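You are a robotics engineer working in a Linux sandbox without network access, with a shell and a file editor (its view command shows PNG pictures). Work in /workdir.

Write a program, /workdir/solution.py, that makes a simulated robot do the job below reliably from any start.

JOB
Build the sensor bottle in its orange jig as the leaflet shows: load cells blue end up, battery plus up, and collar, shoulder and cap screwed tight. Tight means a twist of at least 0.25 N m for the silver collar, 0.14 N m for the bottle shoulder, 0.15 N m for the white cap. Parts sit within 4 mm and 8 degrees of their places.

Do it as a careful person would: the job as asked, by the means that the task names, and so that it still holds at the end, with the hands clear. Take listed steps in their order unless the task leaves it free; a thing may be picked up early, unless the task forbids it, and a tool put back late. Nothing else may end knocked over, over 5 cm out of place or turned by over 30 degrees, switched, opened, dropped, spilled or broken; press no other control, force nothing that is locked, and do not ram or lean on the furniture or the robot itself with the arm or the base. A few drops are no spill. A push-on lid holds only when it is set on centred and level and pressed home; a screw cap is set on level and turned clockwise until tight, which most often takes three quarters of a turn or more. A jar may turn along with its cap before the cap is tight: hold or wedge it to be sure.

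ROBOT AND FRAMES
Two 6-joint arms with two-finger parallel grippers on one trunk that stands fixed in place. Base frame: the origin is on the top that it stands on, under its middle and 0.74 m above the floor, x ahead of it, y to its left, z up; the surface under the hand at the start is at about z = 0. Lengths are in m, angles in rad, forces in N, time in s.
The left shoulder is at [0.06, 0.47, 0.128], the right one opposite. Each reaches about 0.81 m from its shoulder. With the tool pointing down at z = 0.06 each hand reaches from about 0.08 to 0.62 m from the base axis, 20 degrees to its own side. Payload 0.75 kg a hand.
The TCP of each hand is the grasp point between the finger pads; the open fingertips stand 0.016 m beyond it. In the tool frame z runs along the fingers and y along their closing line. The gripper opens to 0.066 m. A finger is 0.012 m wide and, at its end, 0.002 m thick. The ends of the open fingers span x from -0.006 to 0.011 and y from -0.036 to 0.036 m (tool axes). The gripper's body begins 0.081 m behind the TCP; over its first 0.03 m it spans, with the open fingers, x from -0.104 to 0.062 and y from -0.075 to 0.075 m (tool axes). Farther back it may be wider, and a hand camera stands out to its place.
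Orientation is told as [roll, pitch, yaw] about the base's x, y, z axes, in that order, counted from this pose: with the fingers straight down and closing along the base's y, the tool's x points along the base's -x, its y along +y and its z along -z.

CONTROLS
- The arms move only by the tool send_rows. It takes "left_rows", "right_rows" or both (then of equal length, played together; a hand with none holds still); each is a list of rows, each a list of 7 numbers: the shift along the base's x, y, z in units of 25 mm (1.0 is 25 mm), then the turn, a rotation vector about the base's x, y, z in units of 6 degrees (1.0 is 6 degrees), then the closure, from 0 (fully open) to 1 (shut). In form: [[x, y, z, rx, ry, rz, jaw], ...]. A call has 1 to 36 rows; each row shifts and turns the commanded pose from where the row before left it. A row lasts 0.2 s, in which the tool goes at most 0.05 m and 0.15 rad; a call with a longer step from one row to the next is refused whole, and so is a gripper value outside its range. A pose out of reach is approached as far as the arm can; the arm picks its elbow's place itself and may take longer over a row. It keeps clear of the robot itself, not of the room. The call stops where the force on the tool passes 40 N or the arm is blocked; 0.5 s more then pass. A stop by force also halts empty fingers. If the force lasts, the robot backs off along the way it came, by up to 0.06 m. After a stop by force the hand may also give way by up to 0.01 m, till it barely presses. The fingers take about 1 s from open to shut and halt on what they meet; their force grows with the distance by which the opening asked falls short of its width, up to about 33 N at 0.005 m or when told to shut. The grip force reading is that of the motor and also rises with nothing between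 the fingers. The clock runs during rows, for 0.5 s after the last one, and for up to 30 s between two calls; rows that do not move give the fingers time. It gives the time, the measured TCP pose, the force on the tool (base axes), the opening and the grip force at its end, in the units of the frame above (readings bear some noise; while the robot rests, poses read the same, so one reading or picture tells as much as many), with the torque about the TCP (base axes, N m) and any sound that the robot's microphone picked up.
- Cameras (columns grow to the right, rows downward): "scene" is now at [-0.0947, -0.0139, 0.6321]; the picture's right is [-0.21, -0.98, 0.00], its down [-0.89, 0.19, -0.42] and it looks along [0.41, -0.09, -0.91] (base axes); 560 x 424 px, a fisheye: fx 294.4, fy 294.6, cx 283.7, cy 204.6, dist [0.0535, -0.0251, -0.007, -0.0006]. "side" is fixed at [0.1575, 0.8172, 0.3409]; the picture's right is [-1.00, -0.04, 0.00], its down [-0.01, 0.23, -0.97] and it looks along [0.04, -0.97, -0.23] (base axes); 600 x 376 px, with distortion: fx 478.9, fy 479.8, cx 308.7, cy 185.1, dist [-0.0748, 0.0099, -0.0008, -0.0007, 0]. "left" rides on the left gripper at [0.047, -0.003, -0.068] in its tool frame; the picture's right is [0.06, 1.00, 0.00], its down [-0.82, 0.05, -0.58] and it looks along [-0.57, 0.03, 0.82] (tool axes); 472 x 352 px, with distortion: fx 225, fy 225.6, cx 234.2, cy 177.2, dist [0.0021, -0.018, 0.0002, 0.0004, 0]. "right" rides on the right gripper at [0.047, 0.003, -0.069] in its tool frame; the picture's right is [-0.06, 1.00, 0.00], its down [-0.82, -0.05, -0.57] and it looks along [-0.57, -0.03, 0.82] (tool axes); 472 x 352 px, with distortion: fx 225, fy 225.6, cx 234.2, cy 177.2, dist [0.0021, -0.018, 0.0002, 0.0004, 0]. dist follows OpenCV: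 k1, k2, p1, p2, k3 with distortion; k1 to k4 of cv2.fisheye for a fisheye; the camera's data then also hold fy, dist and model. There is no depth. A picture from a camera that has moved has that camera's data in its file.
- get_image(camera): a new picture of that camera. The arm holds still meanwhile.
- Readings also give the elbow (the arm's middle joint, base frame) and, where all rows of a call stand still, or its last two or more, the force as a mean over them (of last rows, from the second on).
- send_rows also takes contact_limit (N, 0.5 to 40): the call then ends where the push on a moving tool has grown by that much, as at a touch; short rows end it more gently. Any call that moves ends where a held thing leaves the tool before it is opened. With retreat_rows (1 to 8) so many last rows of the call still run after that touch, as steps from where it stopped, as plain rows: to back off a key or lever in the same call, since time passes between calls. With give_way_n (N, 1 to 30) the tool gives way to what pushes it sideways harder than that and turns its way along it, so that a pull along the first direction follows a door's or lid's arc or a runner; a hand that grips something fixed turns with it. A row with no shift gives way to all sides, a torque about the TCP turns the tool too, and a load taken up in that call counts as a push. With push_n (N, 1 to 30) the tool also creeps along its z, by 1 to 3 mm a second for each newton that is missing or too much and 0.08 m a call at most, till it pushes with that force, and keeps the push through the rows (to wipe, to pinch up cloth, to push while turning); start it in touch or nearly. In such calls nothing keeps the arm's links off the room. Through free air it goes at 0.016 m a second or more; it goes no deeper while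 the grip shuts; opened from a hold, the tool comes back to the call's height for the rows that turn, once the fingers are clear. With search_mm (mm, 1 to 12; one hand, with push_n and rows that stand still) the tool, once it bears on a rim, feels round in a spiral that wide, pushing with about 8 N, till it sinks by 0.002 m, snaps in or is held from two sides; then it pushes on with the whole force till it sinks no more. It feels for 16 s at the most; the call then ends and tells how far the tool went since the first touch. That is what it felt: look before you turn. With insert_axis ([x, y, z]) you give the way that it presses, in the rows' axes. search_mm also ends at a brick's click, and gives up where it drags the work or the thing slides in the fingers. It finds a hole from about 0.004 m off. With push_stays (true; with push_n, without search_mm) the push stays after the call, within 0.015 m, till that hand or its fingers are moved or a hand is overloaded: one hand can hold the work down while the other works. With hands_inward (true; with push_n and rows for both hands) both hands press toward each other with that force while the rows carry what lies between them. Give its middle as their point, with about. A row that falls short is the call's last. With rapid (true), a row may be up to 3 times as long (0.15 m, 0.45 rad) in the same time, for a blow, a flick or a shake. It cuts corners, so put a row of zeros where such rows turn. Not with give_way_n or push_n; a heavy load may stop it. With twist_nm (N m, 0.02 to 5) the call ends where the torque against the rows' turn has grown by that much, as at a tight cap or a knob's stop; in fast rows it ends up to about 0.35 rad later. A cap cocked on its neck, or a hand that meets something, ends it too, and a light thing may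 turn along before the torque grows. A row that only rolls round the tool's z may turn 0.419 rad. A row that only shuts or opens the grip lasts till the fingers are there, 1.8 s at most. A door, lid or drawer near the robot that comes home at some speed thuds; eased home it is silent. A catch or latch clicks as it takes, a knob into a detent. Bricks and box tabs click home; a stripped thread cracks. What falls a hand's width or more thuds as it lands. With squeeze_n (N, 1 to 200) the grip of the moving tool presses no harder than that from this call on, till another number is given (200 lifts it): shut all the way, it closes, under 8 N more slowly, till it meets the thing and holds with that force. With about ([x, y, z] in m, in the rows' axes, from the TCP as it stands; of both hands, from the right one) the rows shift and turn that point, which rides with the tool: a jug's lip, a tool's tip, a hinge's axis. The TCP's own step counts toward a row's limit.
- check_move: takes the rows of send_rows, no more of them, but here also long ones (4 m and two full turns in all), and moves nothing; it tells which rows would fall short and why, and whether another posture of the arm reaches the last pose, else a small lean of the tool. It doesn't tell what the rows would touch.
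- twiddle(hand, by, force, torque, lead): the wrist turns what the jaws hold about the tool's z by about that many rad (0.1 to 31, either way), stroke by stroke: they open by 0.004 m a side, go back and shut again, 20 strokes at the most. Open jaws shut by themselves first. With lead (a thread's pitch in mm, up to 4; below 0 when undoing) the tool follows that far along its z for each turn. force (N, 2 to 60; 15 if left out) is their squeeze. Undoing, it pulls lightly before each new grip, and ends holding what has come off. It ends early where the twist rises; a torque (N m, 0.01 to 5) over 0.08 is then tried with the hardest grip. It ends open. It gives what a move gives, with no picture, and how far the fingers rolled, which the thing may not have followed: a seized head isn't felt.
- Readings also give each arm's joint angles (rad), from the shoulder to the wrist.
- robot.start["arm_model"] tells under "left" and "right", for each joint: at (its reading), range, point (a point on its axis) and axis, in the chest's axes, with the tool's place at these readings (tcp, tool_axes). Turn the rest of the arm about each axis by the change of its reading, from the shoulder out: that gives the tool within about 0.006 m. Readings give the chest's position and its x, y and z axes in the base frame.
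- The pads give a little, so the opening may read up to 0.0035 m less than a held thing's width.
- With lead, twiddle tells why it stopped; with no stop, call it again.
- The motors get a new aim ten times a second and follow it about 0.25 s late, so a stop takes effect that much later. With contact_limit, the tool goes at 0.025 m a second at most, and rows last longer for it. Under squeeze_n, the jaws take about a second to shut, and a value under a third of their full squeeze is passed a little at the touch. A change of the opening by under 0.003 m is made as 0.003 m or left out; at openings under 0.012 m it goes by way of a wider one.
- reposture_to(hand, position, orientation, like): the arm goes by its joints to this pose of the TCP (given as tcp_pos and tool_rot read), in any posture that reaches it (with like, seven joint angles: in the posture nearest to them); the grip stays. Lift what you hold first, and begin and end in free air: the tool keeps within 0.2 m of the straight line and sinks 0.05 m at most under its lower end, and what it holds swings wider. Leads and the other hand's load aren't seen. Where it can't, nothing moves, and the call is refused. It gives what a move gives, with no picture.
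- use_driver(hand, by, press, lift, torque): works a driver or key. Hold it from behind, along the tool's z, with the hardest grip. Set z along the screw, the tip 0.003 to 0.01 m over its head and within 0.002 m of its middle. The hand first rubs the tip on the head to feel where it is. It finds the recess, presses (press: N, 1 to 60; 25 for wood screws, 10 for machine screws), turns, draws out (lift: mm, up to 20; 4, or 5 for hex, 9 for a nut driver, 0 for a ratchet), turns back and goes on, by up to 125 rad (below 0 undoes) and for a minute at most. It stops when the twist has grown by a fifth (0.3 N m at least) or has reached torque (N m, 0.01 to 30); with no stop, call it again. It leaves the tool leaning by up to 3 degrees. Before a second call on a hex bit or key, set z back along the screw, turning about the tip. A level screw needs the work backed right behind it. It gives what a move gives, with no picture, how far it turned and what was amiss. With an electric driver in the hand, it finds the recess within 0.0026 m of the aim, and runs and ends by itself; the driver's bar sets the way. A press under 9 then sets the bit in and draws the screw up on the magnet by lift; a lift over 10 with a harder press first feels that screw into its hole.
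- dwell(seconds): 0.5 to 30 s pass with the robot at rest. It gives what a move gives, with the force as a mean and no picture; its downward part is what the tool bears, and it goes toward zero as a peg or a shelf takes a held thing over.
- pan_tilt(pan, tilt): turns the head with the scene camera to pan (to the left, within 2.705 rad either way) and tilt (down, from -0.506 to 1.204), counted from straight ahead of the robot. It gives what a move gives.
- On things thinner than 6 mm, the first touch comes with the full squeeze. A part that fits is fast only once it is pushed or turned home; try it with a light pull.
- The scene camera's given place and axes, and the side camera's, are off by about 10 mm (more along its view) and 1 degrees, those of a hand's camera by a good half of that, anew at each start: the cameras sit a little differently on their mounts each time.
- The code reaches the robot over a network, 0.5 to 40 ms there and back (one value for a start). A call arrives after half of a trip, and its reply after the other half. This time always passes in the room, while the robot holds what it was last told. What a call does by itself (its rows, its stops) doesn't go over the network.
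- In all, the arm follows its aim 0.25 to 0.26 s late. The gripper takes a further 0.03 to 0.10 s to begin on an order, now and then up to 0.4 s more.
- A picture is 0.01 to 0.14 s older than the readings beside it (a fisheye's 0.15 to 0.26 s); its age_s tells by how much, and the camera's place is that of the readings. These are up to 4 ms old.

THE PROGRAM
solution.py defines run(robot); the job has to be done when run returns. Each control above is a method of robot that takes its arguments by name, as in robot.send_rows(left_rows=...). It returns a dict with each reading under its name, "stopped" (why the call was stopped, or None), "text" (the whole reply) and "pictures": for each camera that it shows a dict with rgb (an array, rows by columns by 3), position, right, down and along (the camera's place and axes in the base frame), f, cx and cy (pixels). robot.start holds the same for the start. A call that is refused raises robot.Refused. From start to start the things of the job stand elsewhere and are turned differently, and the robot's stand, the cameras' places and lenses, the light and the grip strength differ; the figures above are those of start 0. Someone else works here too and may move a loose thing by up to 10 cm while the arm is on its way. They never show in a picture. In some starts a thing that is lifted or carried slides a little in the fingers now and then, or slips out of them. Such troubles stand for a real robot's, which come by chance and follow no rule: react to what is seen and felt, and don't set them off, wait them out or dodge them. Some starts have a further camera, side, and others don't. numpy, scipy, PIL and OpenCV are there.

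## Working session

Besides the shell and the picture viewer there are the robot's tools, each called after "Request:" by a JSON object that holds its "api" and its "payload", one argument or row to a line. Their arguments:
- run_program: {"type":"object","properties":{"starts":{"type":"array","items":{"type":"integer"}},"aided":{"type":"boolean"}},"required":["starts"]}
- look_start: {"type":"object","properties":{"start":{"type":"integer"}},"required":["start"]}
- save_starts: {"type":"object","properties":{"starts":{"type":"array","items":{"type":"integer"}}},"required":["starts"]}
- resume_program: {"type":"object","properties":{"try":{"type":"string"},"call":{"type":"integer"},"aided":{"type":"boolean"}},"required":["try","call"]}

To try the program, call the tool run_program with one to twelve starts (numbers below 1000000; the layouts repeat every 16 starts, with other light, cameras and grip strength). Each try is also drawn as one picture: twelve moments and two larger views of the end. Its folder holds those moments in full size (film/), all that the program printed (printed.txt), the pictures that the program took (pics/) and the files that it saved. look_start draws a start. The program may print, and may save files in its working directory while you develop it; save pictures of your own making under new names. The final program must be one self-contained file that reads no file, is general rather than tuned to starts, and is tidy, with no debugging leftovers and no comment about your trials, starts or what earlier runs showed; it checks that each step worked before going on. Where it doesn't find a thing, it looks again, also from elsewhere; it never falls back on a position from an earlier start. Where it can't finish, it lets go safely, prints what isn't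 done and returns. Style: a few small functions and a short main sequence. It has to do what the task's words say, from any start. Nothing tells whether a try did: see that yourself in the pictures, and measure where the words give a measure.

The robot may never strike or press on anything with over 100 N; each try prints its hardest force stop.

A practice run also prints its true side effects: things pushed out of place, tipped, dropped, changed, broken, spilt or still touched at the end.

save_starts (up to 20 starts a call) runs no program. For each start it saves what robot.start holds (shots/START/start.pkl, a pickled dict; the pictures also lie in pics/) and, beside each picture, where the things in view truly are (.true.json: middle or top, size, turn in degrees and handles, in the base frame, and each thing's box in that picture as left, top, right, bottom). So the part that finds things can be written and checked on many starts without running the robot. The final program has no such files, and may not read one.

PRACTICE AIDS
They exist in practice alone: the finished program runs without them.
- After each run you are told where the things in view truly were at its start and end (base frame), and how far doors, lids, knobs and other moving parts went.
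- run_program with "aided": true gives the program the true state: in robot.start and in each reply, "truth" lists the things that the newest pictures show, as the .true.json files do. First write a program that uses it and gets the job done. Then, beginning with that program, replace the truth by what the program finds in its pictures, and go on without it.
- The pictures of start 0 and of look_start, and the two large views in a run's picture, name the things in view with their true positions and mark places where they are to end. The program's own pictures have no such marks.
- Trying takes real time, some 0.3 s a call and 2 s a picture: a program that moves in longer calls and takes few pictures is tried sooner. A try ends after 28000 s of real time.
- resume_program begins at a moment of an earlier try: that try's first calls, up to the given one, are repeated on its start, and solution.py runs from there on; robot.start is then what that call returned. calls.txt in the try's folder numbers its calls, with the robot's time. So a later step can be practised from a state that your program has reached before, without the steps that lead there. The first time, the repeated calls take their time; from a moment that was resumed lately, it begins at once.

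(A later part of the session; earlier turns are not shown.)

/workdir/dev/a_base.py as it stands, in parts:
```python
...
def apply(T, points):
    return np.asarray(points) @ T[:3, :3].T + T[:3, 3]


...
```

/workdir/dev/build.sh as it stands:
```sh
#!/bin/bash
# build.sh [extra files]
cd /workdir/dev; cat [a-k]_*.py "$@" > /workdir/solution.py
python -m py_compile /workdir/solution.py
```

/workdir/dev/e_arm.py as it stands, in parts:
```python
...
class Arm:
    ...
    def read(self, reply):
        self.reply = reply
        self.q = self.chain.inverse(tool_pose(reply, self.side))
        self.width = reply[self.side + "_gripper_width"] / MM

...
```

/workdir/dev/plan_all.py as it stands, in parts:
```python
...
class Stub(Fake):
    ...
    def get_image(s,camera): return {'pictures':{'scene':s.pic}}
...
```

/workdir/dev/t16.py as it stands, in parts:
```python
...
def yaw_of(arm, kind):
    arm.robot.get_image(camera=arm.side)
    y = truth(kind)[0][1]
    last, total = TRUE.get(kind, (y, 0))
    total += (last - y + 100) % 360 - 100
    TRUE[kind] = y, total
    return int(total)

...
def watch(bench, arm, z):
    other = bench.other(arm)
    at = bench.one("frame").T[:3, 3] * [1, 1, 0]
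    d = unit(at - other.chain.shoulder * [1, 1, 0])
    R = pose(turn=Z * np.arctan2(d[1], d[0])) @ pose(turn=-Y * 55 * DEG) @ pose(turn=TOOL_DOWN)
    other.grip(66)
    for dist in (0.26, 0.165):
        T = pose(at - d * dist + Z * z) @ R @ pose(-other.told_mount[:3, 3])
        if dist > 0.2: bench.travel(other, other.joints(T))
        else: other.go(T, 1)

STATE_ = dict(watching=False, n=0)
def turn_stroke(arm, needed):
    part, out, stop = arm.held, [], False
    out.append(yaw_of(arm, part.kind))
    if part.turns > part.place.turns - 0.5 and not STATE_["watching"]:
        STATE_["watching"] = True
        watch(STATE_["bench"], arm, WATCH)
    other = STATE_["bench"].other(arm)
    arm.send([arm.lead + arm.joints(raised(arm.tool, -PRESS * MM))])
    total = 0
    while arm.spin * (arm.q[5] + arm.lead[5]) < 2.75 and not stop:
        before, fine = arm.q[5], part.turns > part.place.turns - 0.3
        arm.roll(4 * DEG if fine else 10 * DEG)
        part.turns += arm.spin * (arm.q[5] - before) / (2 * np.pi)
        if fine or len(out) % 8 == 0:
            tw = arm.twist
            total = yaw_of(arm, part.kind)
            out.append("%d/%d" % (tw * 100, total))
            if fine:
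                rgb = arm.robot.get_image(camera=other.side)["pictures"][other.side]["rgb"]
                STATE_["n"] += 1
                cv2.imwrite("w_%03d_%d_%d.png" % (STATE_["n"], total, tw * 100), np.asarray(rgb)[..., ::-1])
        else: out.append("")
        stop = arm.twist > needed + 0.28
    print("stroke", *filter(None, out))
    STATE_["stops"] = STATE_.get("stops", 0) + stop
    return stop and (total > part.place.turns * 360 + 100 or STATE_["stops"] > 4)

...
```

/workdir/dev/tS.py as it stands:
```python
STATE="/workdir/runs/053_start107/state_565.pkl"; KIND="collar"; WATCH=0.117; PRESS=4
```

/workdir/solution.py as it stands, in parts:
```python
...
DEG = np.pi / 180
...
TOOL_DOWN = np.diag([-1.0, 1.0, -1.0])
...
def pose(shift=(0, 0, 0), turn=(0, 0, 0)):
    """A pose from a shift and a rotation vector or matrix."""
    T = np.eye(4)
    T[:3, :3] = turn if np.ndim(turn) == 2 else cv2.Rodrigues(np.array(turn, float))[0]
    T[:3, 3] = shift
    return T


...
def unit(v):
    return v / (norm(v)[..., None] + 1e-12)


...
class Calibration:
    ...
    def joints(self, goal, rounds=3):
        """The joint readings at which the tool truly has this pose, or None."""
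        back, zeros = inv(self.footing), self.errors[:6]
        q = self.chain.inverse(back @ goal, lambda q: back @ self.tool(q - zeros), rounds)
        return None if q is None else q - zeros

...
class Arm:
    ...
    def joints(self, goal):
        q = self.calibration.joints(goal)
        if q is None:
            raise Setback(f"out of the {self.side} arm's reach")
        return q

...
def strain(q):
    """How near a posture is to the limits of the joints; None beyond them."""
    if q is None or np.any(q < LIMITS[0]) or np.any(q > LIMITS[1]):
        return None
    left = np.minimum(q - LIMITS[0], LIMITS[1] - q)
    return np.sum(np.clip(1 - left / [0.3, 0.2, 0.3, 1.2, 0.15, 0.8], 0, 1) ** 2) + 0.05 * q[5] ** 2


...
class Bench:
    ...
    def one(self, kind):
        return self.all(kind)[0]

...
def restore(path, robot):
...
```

Request:
{"api": "resume_program", "payload": {
  "try": "053_start107",
  "call": 565,
  "aided": true
}}

```text
start 107: the program crashed; ended at 994 s after 328 calls; force stops 0; side effects: none; picture: runs/062_start107/film.png
truly, at the start (base frame, m): load cell middle [0.225, 0.277, 0.038], turned 0.0 degrees; black grip pad middle [0.281, 0.277, 0.051], turned 180.0 degrees; load cell middle [0.225, 0.222, 0.038], turned 0.0 degrees; black grip pad middle [0.281, 0.222, 0.051], turned 180.0 degrees; load cell middle [0.225, 0.167, 0.038], turned 0.0 degrees; black grip pad middle [0.281, 0.167, 0.051], turned 180.0 degrees; load cell middle [0.225, 0.112, 0.038], turned 0.0 degrees; black grip pad middle [0.281, 0.112, 0.051], turned 180.0 degrees; brass weight middle [0.32, -0.125, 0.062], turned -90.0 degrees; purple sensor board middle [0.329, -0.352, 0.007], turned -30.0 degrees; yellow battery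 middle [0.419, -0.192, 0.011], turned -85.0 degrees; teal light ring middle [0.308, -0.27, 0.005], turned 10.0 degrees; silver collar middle [0.389, -0.056, 0.015], turned -80.0 degrees; bottle shoulder middle [0.154, -0.055, 0.025], turned 12.0 degrees; white cap middle [0.233, -0.416, 0.009], turned -82.0 degrees; bottle frame middle [0.255, -0.02, 0.066], turned -90.0 degrees
truly, at the end (base frame, m): load cell middle [0.238, -0.02, 0.058], turned 180.0 degrees; black grip pad middle [0.28, -0.02, 0.072], turned 0.0 degrees; black grip pad middle [0.255, 0.005, 0.072], turned 90.0 degrees; black grip pad middle [0.229, -0.02, 0.072], turned 180.0 degrees; black grip pad middle [0.255, -0.047, 0.072], turned -90.0 degrees; brass weight middle [0.254, -0.02, 0.082], turned -78.0 degrees; purple sensor board middle [0.329, -0.352, 0.007], turned -30.0 degrees; yellow battery middle [0.419, -0.192, 0.011], turned -85.0 degrees; teal light ring middle [0.308, -0.27, 0.005], turned 10.0 degrees; silver collar middle [0.255, -0.02, 0.132], turned -33.0 degrees; bottle shoulder middle [0.154, -0.055, 0.025], turned 12.0 degrees; white cap middle [0.233, -0.416, 0.009], turned -82.0 degrees; oscilloscope scale knob middle [0.509, -0.545, 0.115], turned to 0.0 degrees (shut 0.0, open 270.0); oscilloscope time knob middle [0.503, -0.586, 0.115], turned to 0.0 degrees (shut 0.0, open 270.0); oscilloscope level knob middle [0.506, -0.565, 0.072], turned to 0.0 degrees (shut 0.0, open 270.0); oscilloscope middle [0.595, -0.471, 0.08], turned -98.0 degrees
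truly, parts that move: oscilloscope scale knob turns from 0 (shut) to 270 (open) degrees: 0 at the start, 0 to 0 on the way, 0 at the end; oscilloscope time knob turns from 0 (shut) to 270 (open) degrees: 0 at the start, 0 to 0 on the way, 0 at the end; oscilloscope level knob turns from 0 (shut) to 270 (open) degrees: 0 at the start, 0 to 0 on the way, 0 at the end
stroke 12/79 8/158 13/236 14/315
stroke 314 9/394 15/473 13/553 16/633
stroke 633 13/713 12/793 14/874 10/955
stroke 955 8/978 10/982 12/986 12/990 12/994 13/998 10/1002 14/1006 12/1010 11/1014 13/1018 12/1022 15/1026 16/1030 12/1034 12/1038 9/1042 43/1045 77/1049
Traceback (most recent call last):
  File "solution.py", line 1828, in run
    install(bench, part, Place(raised(frame.T, height), depth, bench.one(holder), **extras))
    ~~~~~~~^^^^^^^^^^^^^^^^^^^^^^^^^^^^^^^^^^^^^^^^^^^^^^^^^^^^^^^^^^^^^^^^^^^^^^^^^^^^^^^^^
  File "solution.py", line 1613, in install
    raise setback or Setback(f"the {part.kind} does not get to its place")
  File "solution.py", line 1609, in install
    return tighten(bench, part) if target.twist else None
           ~~~~~~~^^^^^^^^^^^^^
  File "solution.py", line 1533, in tighten
    bench.travel(arm, np.r_[q[:5], -2.7 * arm.spin])
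    ~~~~~~~~~~~~^^^^^^^^^^^^^^^^^^^^^^^^^^^^^^^^^^^^
  File "solution.py", line 1197, in travel
    arm.follow(Space(self, arm).route(q))
    ~~~~~~~~~~^^^^^^^^^^^^^^^^^^^^^^^^^^^
  File "solution.py", line 690, in follow
    raise Setback(f"the {self.side} arm stopped: {stopped}")
<run_path>.Setback: the left arm stopped: out of reach
```

```bash
cd /workdir/runs/062_start107; ls w_*; python3 - <<'E'
import cv2,glob,numpy as np
f=sorted(glob.glob("w_*.png"))
ims=[cv2.imread(x) for x in (f[0],f[-3],f[-1])]
a=cv2.resize(ims[0],None,fx=1.5,fy=1.5)
crops=[cv2.resize(i[120:230,160:310],None,fx=4.72,fy=4.72,interpolation=cv2.INTER_CUBIC) for i in ims]
top=np.hstack([a[:519],crops[0]]); bot=np.hstack(crops[1:])
cv2.imwrite("/tmp/p.png",np.vstack([top,bot]))
E
```

```text
w_001_978_8.png
w_002_982_10.png
w_003_986_12.png
w_004_990_12.png
w_005_994_12.png
w_006_998_13.png
w_007_1002_10.png
w_008_1006_14.png
w_009_1010_12.png
w_010_1014_11.png
w_011_1018_13.png
w_012_1022_12.png
w_013_1026_15.png
w_014_1030_16.png
w_015_1034_12.png
w_016_1038_12.png
w_017_1042_9.png
w_018_1045_43.png
w_019_1049_77.png
```

View /tmp/p.png

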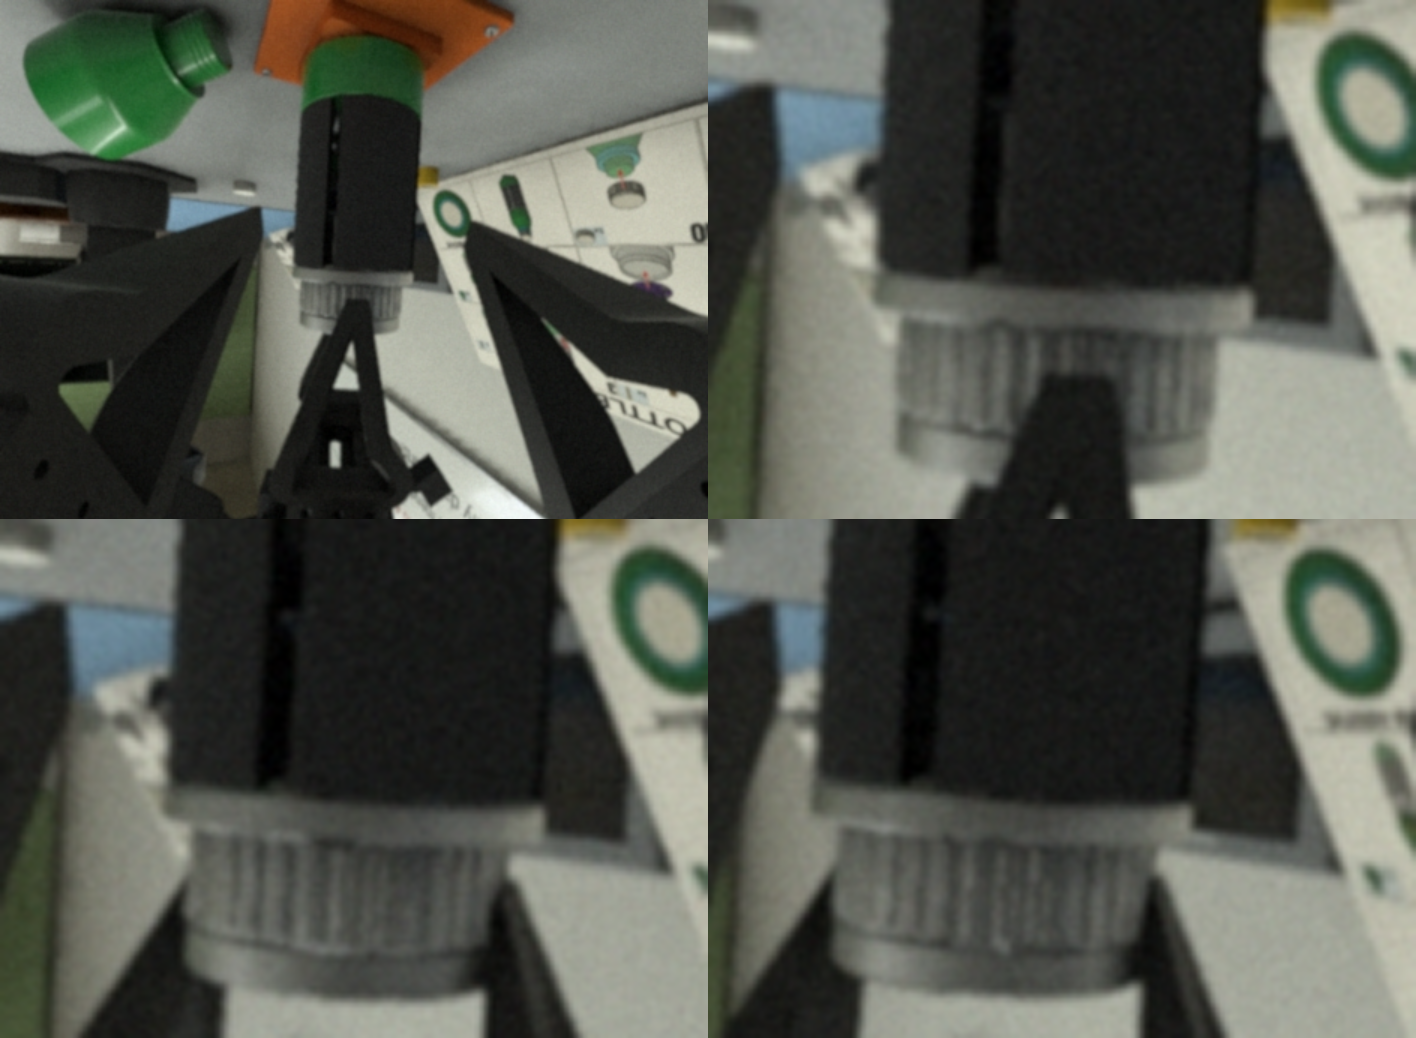

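```bash
cd /workdir/dev; sed -i 's/-Y \* 55 \* DEG/-Y * 72 * DEG/; s/for dist in (0.26, 0.165)/for dist in (0.27, 0.2)/; s/if dist > 0.2:/if dist > 0.25:/' t16.py; ./build.sh z_debug.py t16.py tS.py
```

```text
(no output)
```

Request:
{"api": "resume_program", "payload": {
  "try": "053_start107",
  "call": 565,
  "aided": true
}}

```text
start 107: the program ran to its end; ended at 1078 s after 538 calls; force stops 0; side effects: none; picture: runs/063_start107/film.png
truly, at the start (base frame, m): load cell middle [0.225, 0.277, 0.038], turned 0.0 degrees; black grip pad middle [0.281, 0.277, 0.051], turned 180.0 degrees; load cell middle [0.225, 0.222, 0.038], turned 0.0 degrees; black grip pad middle [0.281, 0.222, 0.051], turned 180.0 degrees; load cell middle [0.225, 0.167, 0.038], turned 0.0 degrees; black grip pad middle [0.281, 0.167, 0.051], turned 180.0 degrees; load cell middle [0.225, 0.112, 0.038], turned 0.0 degrees; black grip pad middle [0.281, 0.112, 0.051], turned 180.0 degrees; brass weight middle [0.32, -0.125, 0.062], turned -90.0 degrees; purple sensor board middle [0.329, -0.352, 0.007], turned -30.0 degrees; yellow battery middle [0.419, -0.192, 0.011], turned -85.0 degrees; teal light ring middle [0.308, -0.27, 0.005], turned 10.0 degrees; silver collar middle [0.389, -0.056, 0.015], turned -80.0 degrees; bottle shoulder middle [0.154, -0.055, 0.025], turned 12.0 degrees; white cap middle [0.233, -0.416, 0.009], turned -82.0 degrees; bottle frame middle [0.255, -0.02, 0.066], turned -90.0 degrees
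truly, at the end (base frame, m): black grip pad middle [0.281, -0.021, 0.072], turned -2.0 degrees; black grip pad middle [0.256, 0.006, 0.072], turned 88.0 degrees; black grip pad middle [0.229, -0.019, 0.072], turned 178.0 degrees; black grip pad middle [0.254, -0.046, 0.072], turned -91.0 degrees; brass weight middle [0.255, -0.02, 0.082], turned -79.0 degrees; purple sensor board middle [0.329, -0.352, 0.007], turned -30.0 degrees; yellow battery middle [0.419, -0.192, 0.011], turned -85.0 degrees; teal light ring middle [0.308, -0.27, 0.005], turned 10.0 degrees; silver collar middle [0.255, -0.02, 0.131], turned -143.0 degrees; bottle shoulder middle [0.154, -0.055, 0.025], turned 12.0 degrees; white cap middle [0.233, -0.416, 0.009], turned -82.0 degrees; bottle frame middle [0.255, -0.02, 0.066], turned -91.0 degrees; bottle leaflet middle [0.552, -0.069, 0.133], turned -90.0 degrees; parts bin middle [0.56, 0.51, 0.063], turned -87.0 degrees
truly, parts that move: oscilloscope scale knob turns from 0 (shut) to 270 (open) degrees: 0 at the start, 0 to 0 on the way, 0 at the end; oscilloscope time knob turns from 0 (shut) to 270 (open) degrees: 0 at the start, 0 to 0 on the way, 0 at the end; oscilloscope level knob turns from 0 (shut) to 270 (open) degrees: 0 at the start, 0 to 0 on the way, 0 at the end
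stroke 12/79 15/158 16/234 10/314
stroke 314 14/393 12/473 11/553 10/633
stroke 633 13/713 13/795 17/875 11/955
stroke 954 13/977 11/981 16/985 11/989 10/994 11/998 12/1001 11/1005 12/1009 14/1013 12/1017 8/1021 13/1026 10/1029 12/1033 12/1037 15/1041 13/1045 11/1049 15/1053 12/1057 12/1061 16/1065 11/1069 14/1073 13/1077 18/1081 28/1084 28/1086 19/1088 37/1090 49/1093 54/1096
stroke 1096 28/1099 33/1103 28/1106 11/1111 12/1115 17/1119 10/1123 46/1126 30/1131 13/1134 43/1138 54/1140
stroke 1140 40/1143 36/1143 28/1143 9/1143 67/1143
stroke 1142 17/1146 44/1150 43/1150 41/1150 26/1150 22/1150 69/1150
stroke 1150 15/1153 40/1157 73/1158
```

```bash
cd /workdir/runs/063_start107; ls w_* | wc -l; python3 - <<'E'
import cv2,glob,numpy as np
f=sorted(glob.glob("w_*.png"))
ims=[cv2.imread(x)[::-1,::-1] for x in (f[0],f[26],f[-1])]
a=cv2.resize(ims[0],None,fx=1.5,fy=1.5)
cv2.imwrite("/tmp/a.png",a)
crops=[cv2.resize((255*(i[180:350,190:310]/255.)**0.6).astype(np.uint8),None,fx=4,fy=4,interpolation=cv2.INTER_CUBIC) for i in ims]
cv2.imwrite("/tmp/p.png",np.hstack(crops))
E
```

```text
60
```

View /tmp/p.png

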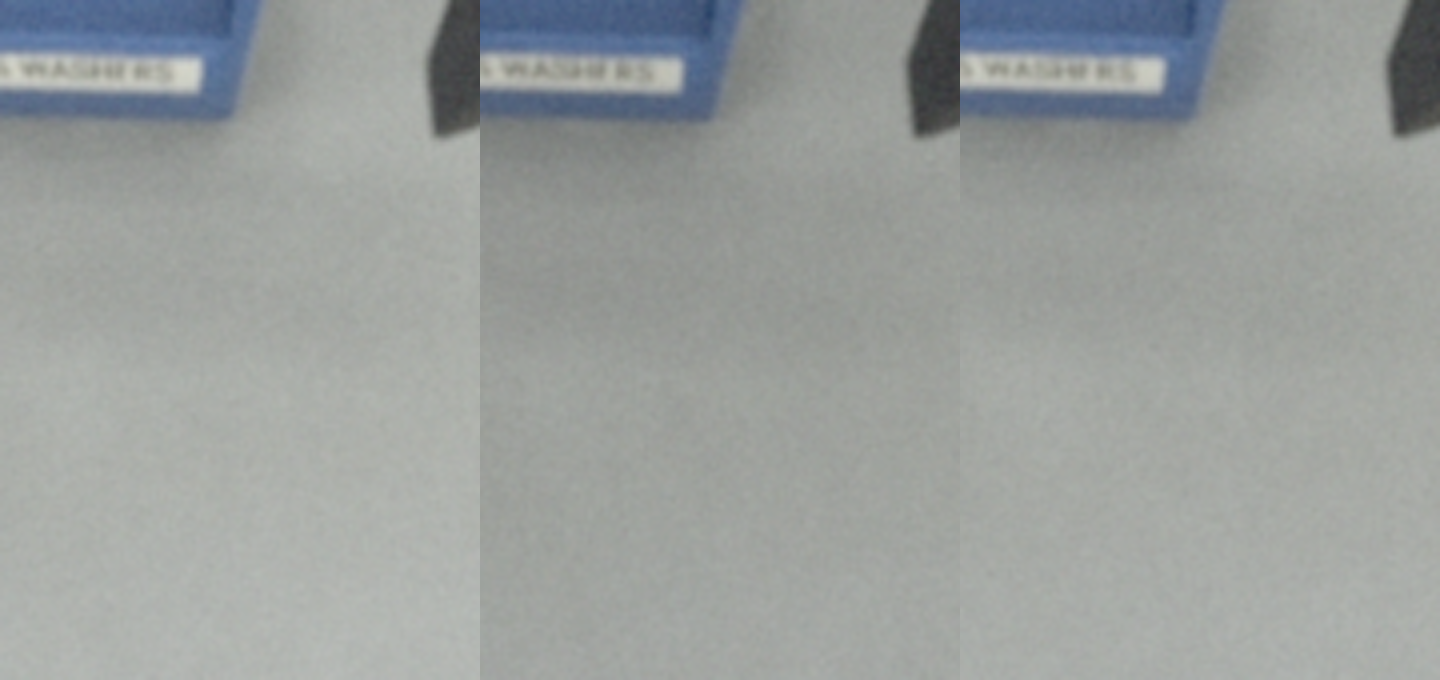

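```bash
cd /workdir/runs/063_start107; grep -E "SETBACK|STOPPED|SOUND" log.txt | cut -c1-200; cd ../062_start107; python3 - <<'E'
import cv2,glob,numpy as np
# flange edges along the column band, relative to the pad's lower edge
for x in sorted(glob.glob("w_*.png")):
    im=cv2.imread(x).astype(float)
    g=im[...,1]
    def edge(c0,c1,r0,r1):
        p=g[r0:r1,c0:c1].mean(1); d=np.abs(np.diff(p))**2
        return r0+0.5+(d*np.arange(len(d))).sum()/d.sum()
    print(x, "%.2f %.2f %.2f"%(edge(232,250,175,186), edge(232,250,58,72), edge(232,250,175,186)-edge(232,250,58,72)))
E
```

```text
 820 SETBACK the left arm stopped: out of reach [([0.254, -0.019, 0.132], 61.0, 0)]
w_001_978_8.png 180.98 62.44 118.54
w_002_982_10.png 180.93 62.23 118.70
w_003_986_12.png 180.87 61.50 119.37
w_004_990_12.png 180.90 61.80 119.10
w_005_994_12.png 180.83 61.55 119.28
w_006_998_13.png 180.89 61.65 119.24
w_007_1002_10.png 180.66 61.67 118.99
w_008_1006_14.png 180.71 61.57 119.13
w_009_1010_12.png 180.61 61.52 119.09
w_010_1014_11.png 180.60 61.45 119.16
w_011_1018_13.png 180.51 61.30 119.21
w_012_1022_12.png 180.40 61.25 119.15
w_013_1026_15.png 180.40 60.97 119.44
w_014_1030_16.png 180.46 60.75 119.71
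w_015_1034_12.png 180.38 60.74 119.65
w_016_1038_12.png 180.26 60.56 119.70
w_017_1042_9.png 180.31 60.62 119.69
w_018_1045_43.png 180.22 60.90 119.32
w_019_1049_77.png 180.47 62.15 118.32
```

```bash
cd /workdir/dev; echo 'STATE="/workdir/runs/053_start107/state_1494.pkl"; KIND="cap"; CYCLES=3' > tS.py; ./build.sh z_debug.py t15.py tS.py
```

```text
(no output)
```

Request:
{"api": "resume_program", "payload": {
  "try": "053_start107",
  "call": 1494,
  "aided": true
}}

```text
start 107: the program ran to its end; ended at 1972 s after 516 calls; force stops 0; side effects: none; picture: runs/064_start107/film.png
truly, at the start (base frame, m): load cell middle [0.225, 0.277, 0.038], turned 0.0 degrees; black grip pad middle [0.281, 0.277, 0.051], turned 180.0 degrees; load cell middle [0.225, 0.222, 0.038], turned 0.0 degrees; black grip pad middle [0.281, 0.222, 0.051], turned 180.0 degrees; load cell middle [0.225, 0.167, 0.038], turned 0.0 degrees; black grip pad middle [0.281, 0.167, 0.051], turned 180.0 degrees; load cell middle [0.225, 0.112, 0.038], turned 0.0 degrees; black grip pad middle [0.281, 0.112, 0.051], turned 180.0 degrees; brass weight middle [0.32, -0.125, 0.062], turned -90.0 degrees; purple sensor board middle [0.329, -0.352, 0.007], turned -30.0 degrees; yellow battery middle [0.419, -0.192, 0.011], turned -85.0 degrees; teal light ring middle [0.308, -0.27, 0.005], turned 10.0 degrees; silver collar middle [0.389, -0.056, 0.015], turned -80.0 degrees; bottle shoulder middle [0.154, -0.055, 0.025], turned 12.0 degrees; white cap middle [0.233, -0.416, 0.009], turned -82.0 degrees; bottle frame middle [0.255, -0.02, 0.066], turned -90.0 degrees
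truly, at the end (base frame, m): black grip pad middle [0.281, -0.021, 0.072], turned -2.0 degrees; black grip pad middle [0.256, 0.005, 0.072], turned 89.0 degrees; black grip pad middle [0.229, -0.02, 0.072], turned 178.0 degrees; black grip pad middle [0.254, -0.046, 0.072], turned -91.0 degrees; purple sensor board middle [0.255, -0.021, 0.147], turned 13.0 degrees; yellow battery middle [0.256, -0.02, 0.153], turned -132.0 degrees; teal light ring middle [0.255, -0.02, 0.185], turned 39.0 degrees; silver collar middle [0.255, -0.02, 0.131], turned -179.0 degrees; bottle shoulder middle [0.255, -0.02, 0.162], turned 62.0 degrees; white cap middle [0.255, -0.02, 0.198], turned -15.0 degrees; bottle frame middle [0.255, -0.02, 0.066], turned -91.0 degrees; bottle leaflet middle [0.552, -0.069, 0.133], turned -90.0 degrees; parts bin middle [0.56, 0.51, 0.063], turned -87.0 degrees
truly, parts that move: oscilloscope scale knob turns from 0 (shut) to 270 (open) degrees: 0 at the start, 0 to 0 on the way, 0 at the end; oscilloscope time knob turns from 0 (shut) to 270 (open) degrees: 0 at the start, 0 to 0 on the way, 0 at the end; oscilloscope level knob turns from 0 (shut) to 270 (open) degrees: 0 at the start, 0 to 0 on the way, 0 at the end
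stroke 11/79 8/159 9/238 11/318
stroke 318 13/397 8/477 11/556 12/636
stroke 635 6/678 8/681 7/684 6/687 7/690 11/693 8/696 11/699 4/702 10/705 11/708 11/711 13/714 9/717 18/721 28/723 42/726 41/727 37/727 32/727 28/727 19/727 28/727 45/727
undo 727 -32/725 -33/722 -37/719 -31/716 -28/712 -24/710 -21/707 -20/704 -19/701 -14/697 -11/695 -11/691 -10/689 -14/685 -8/683 -13/679 -10/676 -11/673
turn 0 9/676 11/678 9/681 10/684 6/688 10/690 8/694 12/696 16/699 22/703 19/705 17/708 26/711 28/714 31/717 20/717 23/717 27/719 31/721 34/724 33/727 47/727 after 727 [(0.198, 0.19, 0.207)]
undo 727 -18/725 -34/722 -36/719 -33/716 -28/713 -27/710 -23/707 -21/704 -12/701 -15/698 -7/695 -9/692 -11/689 -12/686 -9/683 -12/680 -11/677 -9/674
turn 1 10/676 8/679 9/682 9/685 8/688 12/691 12/694 11/697 14/700 18/703 21/706 17/708 23/711 28/714 28/717 32/720 32/721 23/721 15/721 27/722 31/723 31/726 43/727 45/728 after 728 [(0.198, 0.19, 0.207)]
undo 728 -6/725 -28/725 -16/725 -27/725 -34/723 -35/720 -31/717 -28/714 -27/711 -24/708 -20/705 -19/702 -18/699 -9/696 -9/693 -6/690 -12/687 -11/684
turn 2 8/686 9/689 13/692 10/695 10/698 18/701 19/704 22/707 22/710 25/713 27/715 33/719 33/721 36/724 40/727 48/728 after 727 [(0.198, 0.19, 0.207)]
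```

```bash
cd /workdir/dev; sed -i 's/-Y \* 72 \* DEG/-Y * 55 * DEG/; s/for dist in (0.27, 0.2)/for dist in (0.27, 0.215)/' t16.py; python3 - <<'E'
s=open("/workdir/dev/t16.py").read()
s=s.replace('''STATE_ = dict(''','''def shot(arm, tag):
    other = STATE_["bench"].other(arm)
    STATE_["n"] += 1
    rgb = np.mean([arm.robot.get_image(camera=other.side)["pictures"][other.side]["rgb"] for _ in range(3)], 0)
    cv2.imwrite("w_%03d_%s.png" % (STATE_["n"], tag), np.round(rgb).astype(np.uint8)[..., ::-1])

_let_go = let_go
def let_go(arm, place):
    _let_go(arm, place)
    if STATE_["watching"]: shot(arm, "%d_rest" % yaw_of(arm, KIND))

STATE_ = dict(''')
a=s.index("            if fine:\n                rgb"); b=s.index("        else: out.append")
s=s[:a]+s[b:]
s=s.replace("        stop = arm.twist > needed + 0.28\n","        stop = arm.twist > needed + 0.28\n        if STATE_['watching'] and len(out) > 5: break\n")
s=s.replace('''return stop and (total > part.place.turns * 360 + 100 or STATE_["stops"] > 4)''','''return stop and (total > part.place.turns * 360 + 105) or STATE_["n"] > 19''')
open("/workdir/dev/t16.py","w").write(s)
E
echo 'STATE="/workdir/runs/053_start107/state_565.pkl"; KIND="collar"; WATCH=0.117; PRESS=4' > tS.py; ./build.sh z_debug.py t16.py tS.py
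```

```text
(no output)
```

Request:
{"api": "resume_program", "payload": {
  "try": "053_start107",
  "call": 565,
  "aided": true
}}

```text
start 107: the program ran to its end; ended at 1317 s after 893 calls; force stops 0; side effects: none; picture: runs/065_start107/film.png
truly, at the start (base frame, m): load cell middle [0.225, 0.277, 0.038], turned 0.0 degrees; black grip pad middle [0.281, 0.277, 0.051], turned 180.0 degrees; load cell middle [0.225, 0.222, 0.038], turned 0.0 degrees; black grip pad middle [0.281, 0.222, 0.051], turned 180.0 degrees; load cell middle [0.225, 0.167, 0.038], turned 0.0 degrees; black grip pad middle [0.281, 0.167, 0.051], turned 180.0 degrees; load cell middle [0.225, 0.112, 0.038], turned 0.0 degrees; black grip pad middle [0.281, 0.112, 0.051], turned 180.0 degrees; brass weight middle [0.32, -0.125, 0.062], turned -90.0 degrees; purple sensor board middle [0.329, -0.352, 0.007], turned -30.0 degrees; yellow battery middle [0.419, -0.192, 0.011], turned -85.0 degrees; teal light ring middle [0.308, -0.27, 0.005], turned 10.0 degrees; silver collar middle [0.389, -0.056, 0.015], turned -80.0 degrees; bottle shoulder middle [0.154, -0.055, 0.025], turned 12.0 degrees; white cap middle [0.233, -0.416, 0.009], turned -82.0 degrees; bottle frame middle [0.255, -0.02, 0.066], turned -90.0 degrees
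truly, at the end (base frame, m): black grip pad middle [0.281, -0.021, 0.072], turned -2.0 degrees; black grip pad middle [0.256, 0.006, 0.072], turned 87.0 degrees; black grip pad middle [0.229, -0.02, 0.072], turned 178.0 degrees; black grip pad middle [0.254, -0.046, 0.072], turned -91.0 degrees; brass weight middle [0.255, -0.02, 0.082], turned -79.0 degrees; purple sensor board middle [0.329, -0.352, 0.007], turned -30.0 degrees; yellow battery middle [0.419, -0.192, 0.011], turned -85.0 degrees; teal light ring middle [0.308, -0.27, 0.005], turned 10.0 degrees; silver collar middle [0.255, -0.02, 0.131], turned -163.0 degrees; bottle shoulder middle [0.154, -0.055, 0.025], turned 12.0 degrees; white cap middle [0.233, -0.416, 0.009], turned -82.0 degrees; bottle frame middle [0.255, -0.02, 0.066], turned -91.0 degrees; bottle leaflet middle [0.552, -0.069, 0.133], turned -90.0 degrees; parts bin middle [0.56, 0.51, 0.063], turned -87.0 degrees
truly, parts that move: oscilloscope scale knob turns from 0 (shut) to 270 (open) degrees: 0 at the start, 0 to 0 on the way, 0 at the end; oscilloscope time knob turns from 0 (shut) to 270 (open) degrees: 0 at the start, 0 to 0 on the way, 0 at the end; oscilloscope level knob turns from 0 (shut) to 270 (open) degrees: 0 at the start, 0 to 0 on the way, 0 at the end
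stroke 14/79 9/156 14/234 14/314
stroke 314 12/393 12/473 8/553 13/633
stroke 633 11/713 11/793 15/873 15/954
stroke 953 13/976 13/980 11/984
stroke 984 11/988 15/992 13/996 10/1000 11/1004
stroke 1004 10/1007 12/1012 14/1015 11/1020 8/1023
stroke 1023 13/1026 12/1030 10/1034 11/1038 13/1043
stroke 1042 12/1046 9/1050 10/1054 11/1058 9/1062
stroke 1062 13/1066 11/1069 11/1074 13/1077 20/1081
stroke 1081 17/1085 28/1088 27/1090 26/1090 47/1092
stroke 1091 37/1094 54/1096
stroke 1096 61/1098
stroke 1098 72/1098
stroke 1098 64/1101
stroke 1100 31/1102 42/1105 34/1108 64/1108
stroke 1108 16/1112 13/1115 15/1119 39/1123 17/1124
stroke 1124 20/1127 30/1131 61/1134
stroke 1134 15/1137 23/1139 2/1139 13/1141 18/1143
stroke 1142 16/1146 21/1150 51/1152 22/1155 17/1156
stroke 1156 18/1159 20/1160 67/1160
stroke 1159 17/1161 18/1162 27/1162 62/1164
stroke 1164 38/1167 33/1167 25/1167 13/1167 56/1167
stroke 1167 26/1170 45/1170 34/1170 23/1170 39/1170
stroke 1170 19/1173 26/1177 56/1177
```

```bash
cd /workdir/runs/065_start107; ls w_* | wc -l; python3 - <<'E'
import cv2,glob,numpy as np
f=sorted(glob.glob("w_*.png"))
ims=[cv2.imread(x) for x in (f[0],f[6],f[-1])]
crops=[cv2.resize((255*(i[40:220,195:280]/255.)**0.6).astype(np.uint8),None,fx=5,fy=5,interpolation=cv2.INTER_CUBIC) for i in ims]
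cv2.imwrite("/tmp/p.png",np.hstack(crops))
E
```

```text
21
```

View /tmp/p.png

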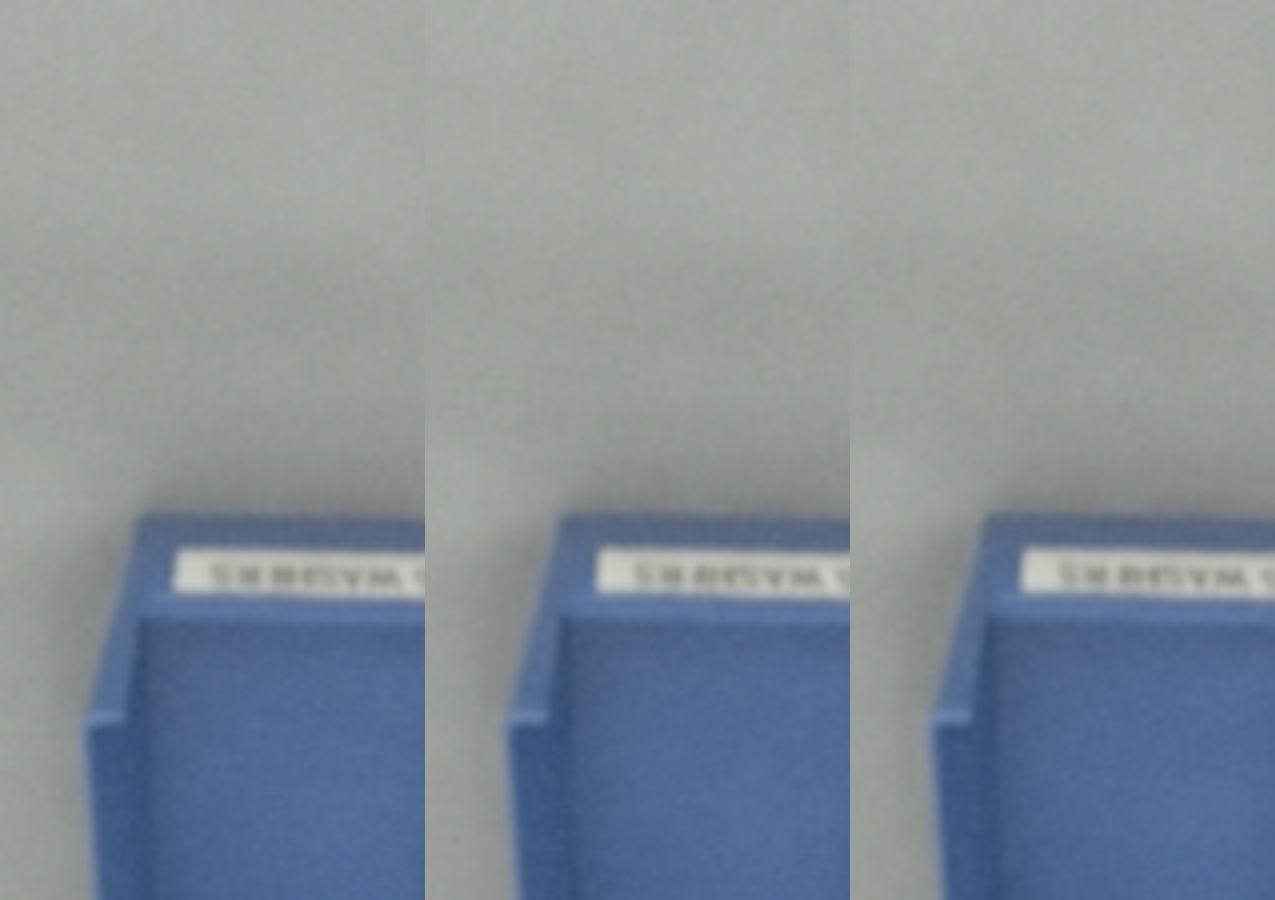

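```bash
cd /workdir/runs/065_start107; grep -E "SETBACK|STOPPED|SOUND" log.txt | cut -c1-200; grep -E "SETBACK|STOPPED|SOUND" ../062_start107/log.txt | cut -c1-200 | head -3; cd /workdir/dev; python3 - <<'E'
import os; os.chdir("/tmp")
src=open("/workdir/solution.py").read()
exec(src)
class R: pass
bench=restore("/workdir/runs/053_start107/state_565.pkl",R())
np.set_printoptions(precision=2)
other=bench.arms[0]
at = bench.one("frame").T[:3, 3] * [1, 1, 0]
d = unit(at - other.chain.shoulder * [1, 1, 0])
for tilt in (45,55,72):
  R_ = pose(turn=Z * np.arctan2(d[1], d[0])) @ pose(turn=-Y * tilt * DEG) @ pose(turn=TOOL_DOWN)
  for dist in (0.27,0.26,0.215,0.2,0.165):
    T = pose(at - d * dist + Z * 0.117) @ R_ @ pose(-other.told_mount[:3, 3])
    q=other.calibration.joints(T); print(tilt,dist,q,strain(q))
E
```

```text
 825 SETBACK the left arm stopped: out of reach [([0.255, -0.019, 0.132], 61.0, 0)]
 865 SETBACK the right arm finds no free way [([0.255, -0.023, 0.132], -34.0, 1)]
 868 SETBACK the left arm finds no free way [([0.255, -0.023, 0.132], -34.0, 1)]
 869 SETBACK the left arm finds no free way [([0.255, -0.023, 0.132], -34.0, 1)]
45 0.27 [ 1.19 -0.3   2.56  0.1   0.08 -0.13] None
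45 0.26 [ 1.19 -0.26  2.53  0.1   0.07 -0.13] None
45 0.215 [ 1.19 -0.12  2.39  0.08  0.07 -0.1 ] None
45 0.2 [ 1.19 -0.07  2.33  0.07  0.08 -0.09] None
45 0.165 [ 1.19  0.03  2.21  0.04  0.1  -0.06] None
55 0.27 [ 1.19 -0.33  2.65  3.01  0.12 -3.04] None
55 0.26 [ 1.19 -0.3   2.62  3.02  0.12 -3.05] None
55 0.215 [ 1.19 -0.15  2.47  3.05  0.13 -3.08] None
55 0.2 [ 1.19 -0.1   2.42  3.05  0.13 -3.08] None
55 0.165 [ 1.19  0.    2.3   3.05  0.11 -3.08] None
72 0.27 [ 1.18 -0.33  2.79  3.08  0.55 -3.12] None
72 0.26 [ 1.18 -0.29  2.75  3.09  0.56 -3.12] None
72 0.215 [ 1.19 -0.14  2.61  3.1   0.57 -3.13] None
72 0.2 [ 1.19 -0.09  2.56  3.1   0.56 -3.13] None
72 0.165 [ 1.19  0.    2.44  3.1   0.54 -3.13] None
```

```bash
cd /workdir/dev; sed -i 's/-Y \* 55 \* DEG/-Y * 32 * DEG/; s/for dist in (0.27, 0.215)/for dist in (0.26, 0.22)/; s/STATE_\["n"\] > 19/STATE_["n"] > 26/' t16.py; ./build.sh z_debug.py t16.py tS.py; python3 - <<'E'
import os; os.chdir("/tmp")
exec(open("/workdir/solution.py").read())
class R: pass
bench=restore("/workdir/runs/053_start107/state_565.pkl",R())
np.set_printoptions(precision=2)
other=bench.arms[0]
at = bench.one("frame").T[:3, 3] * [1, 1, 0]
d = unit(at - other.chain.shoulder * [1, 1, 0])
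for tilt in (32,):
  R_ = pose(turn=Z * np.arctan2(d[1], d[0])) @ pose(turn=-Y * tilt * DEG) @ pose(turn=TOOL_DOWN)
  for dist in (0.26,0.22):
    T = pose(at - d * dist + Z * 0.117) @ R_ @ pose(-other.told_mount[:3, 3])
    q=other.calibration.joints(T); print(tilt,dist,q,strain(q), apply(T,[-0.104,0,-0.081])-at)
E
grep -n "def strain" -A10 f_plan.py a_base.py | head -14
```

```text
32 0.26 [ 1.19 -0.19  2.42  0.    0.34 -0.03] 0.14664363325322055 [-0.05  0.13  0.21]
32 0.22 [ 1.19 -0.07  2.28 -0.    0.35 -0.02] 0.10209691546284591 [-0.03  0.09  0.21]
f_plan.py:108:def strain(q):
f_plan.py-109-    """How near a posture is to the limits of the joints; None beyond them."""
f_plan.py-110-    if q is None or np.any(q < LIMITS[0]) or np.any(q > LIMITS[1]):
f_plan.py-111-        return None
f_plan.py-112-    left = np.minimum(q - LIMITS[0], LIMITS[1] - q)
f_plan.py-113-    return np.sum(np.clip(1 - left / [0.3, 0.2, 0.3, 1.2, 0.15, 0.8], 0, 1) ** 2) + 0.05 * q[5] ** 2
```

```bash
cd /workdir/dev; sed -i 's/for dist in (0.26, 0.22)/for dist in (0.26, 0.245)/' t16.py; ./build.sh z_debug.py t16.py tS.py
```

```text
(no output)
```

Request:
{"api": "resume_program", "payload": {
  "try": "053_start107",
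  "call": 565,
  "aided": true
}}

```text
start 107: the program ran to its end; ended at 1205 s after 786 calls; force stops 0; side effects: none; picture: runs/066_start107/film.png
truly, at the start (base frame, m): load cell middle [0.225, 0.277, 0.038], turned 0.0 degrees; black grip pad middle [0.281, 0.277, 0.051], turned 180.0 degrees; load cell middle [0.225, 0.222, 0.038], turned 0.0 degrees; black grip pad middle [0.281, 0.222, 0.051], turned 180.0 degrees; load cell middle [0.225, 0.167, 0.038], turned 0.0 degrees; black grip pad middle [0.281, 0.167, 0.051], turned 180.0 degrees; load cell middle [0.225, 0.112, 0.038], turned 0.0 degrees; black grip pad middle [0.281, 0.112, 0.051], turned 180.0 degrees; brass weight middle [0.32, -0.125, 0.062], turned -90.0 degrees; purple sensor board middle [0.329, -0.352, 0.007], turned -30.0 degrees; yellow battery middle [0.419, -0.192, 0.011], turned -85.0 degrees; teal light ring middle [0.308, -0.27, 0.005], turned 10.0 degrees; silver collar middle [0.389, -0.056, 0.015], turned -80.0 degrees; bottle shoulder middle [0.154, -0.055, 0.025], turned 12.0 degrees; white cap middle [0.233, -0.416, 0.009], turned -82.0 degrees; bottle frame middle [0.255, -0.02, 0.066], turned -90.0 degrees
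truly, at the end (base frame, m): load cell middle [0.239, -0.02, 0.058], turned 179.0 degrees; black grip pad middle [0.281, -0.021, 0.072], turned -2.0 degrees; black grip pad middle [0.256, 0.006, 0.072], turned 88.0 degrees; black grip pad middle [0.229, -0.02, 0.072], turned 178.0 degrees; black grip pad middle [0.255, -0.046, 0.072], turned -92.0 degrees; brass weight middle [0.255, -0.02, 0.082], turned -79.0 degrees; purple sensor board middle [0.329, -0.352, 0.007], turned -30.0 degrees; yellow battery middle [0.419, -0.192, 0.011], turned -85.0 degrees; teal light ring middle [0.308, -0.27, 0.005], turned 10.0 degrees; silver collar middle [0.255, -0.02, 0.131], turned -174.0 degrees; bottle shoulder middle [0.154, -0.055, 0.025], turned 12.0 degrees; white cap middle [0.233, -0.416, 0.009], turned -82.0 degrees; bottle frame middle [0.255, -0.02, 0.066], turned -91.0 degrees; bottle leaflet middle [0.552, -0.069, 0.133], turned -90.0 degrees
truly, parts that move: oscilloscope scale knob turns from 0 (shut) to 270 (open) degrees: 0 at the start, 0 to 0 on the way, 0 at the end; oscilloscope time knob turns from 0 (shut) to 270 (open) degrees: 0 at the start, 0 to 0 on the way, 0 at the end; oscilloscope level knob turns from 0 (shut) to 270 (open) degrees: 0 at the start, 0 to 0 on the way, 0 at the end
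stroke 13/79 12/159 13/235 13/315
stroke 315 11/394 12/474 14/554 13/634
stroke 634 9/714 14/795 15/875 11/956
stroke 955 10/979 11/983 9/987
stroke 987 10/990 10/994 12/998 12/1002 10/1006
stroke 1006 10/1010 10/1013 14/1017 13/1021 11/1025
stroke 1026 9/1027 13/1031 12/1035 8/1039 15/1043
stroke 1042 13/1046 12/1050 10/1054 11/1058 12/1062
stroke 1062 4/1065 13/1069 11/1073 15/1077 15/1081
stroke 1081 17/1084 13/1088 19/1090 22/1090 50/1093
stroke 1093 56/1094
stroke 1094 25/1097 52/1100 43/1102 28/1104 38/1105
stroke 1104 18/1105 18/1107 39/1110 80/1113
stroke 1112 13/1116 18/1120 42/1123 33/1123 16/1123
stroke 1123 68/1125
stroke 1125 21/1128 64/1131
stroke 1131 16/1135 16/1136 14/1138 22/1141 45/1145
stroke 1144 20/1147 18/1151 17/1155 51/1157 26/1157
stroke 1156 12/1157 20/1159 20/1163 34/1167 71/1169
stroke 1168 34/1172 39/1172 32/1172 30/1172 9/1172
stroke 1172 27/1175 56/1175
stroke 1175 18/1179 39/1182 27/1186 62/1189
```

```bash
cd /workdir/runs/066_start107; ls w_* | wc -l; python3 - <<'E'
import cv2,glob,numpy as np
f=sorted(glob.glob("w_*.png"))
ims=[cv2.imread(x) for x in (f[0],f[6],f[-1])]
crops=[cv2.resize((255*(i[200:340,195:280]/255.)**0.6).astype(np.uint8),None,fx=5,fy=5,interpolation=cv2.INTER_CUBIC) for i in ims]
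cv2.imwrite("/tmp/p.png",np.hstack(crops))
E
```

```text
19
```

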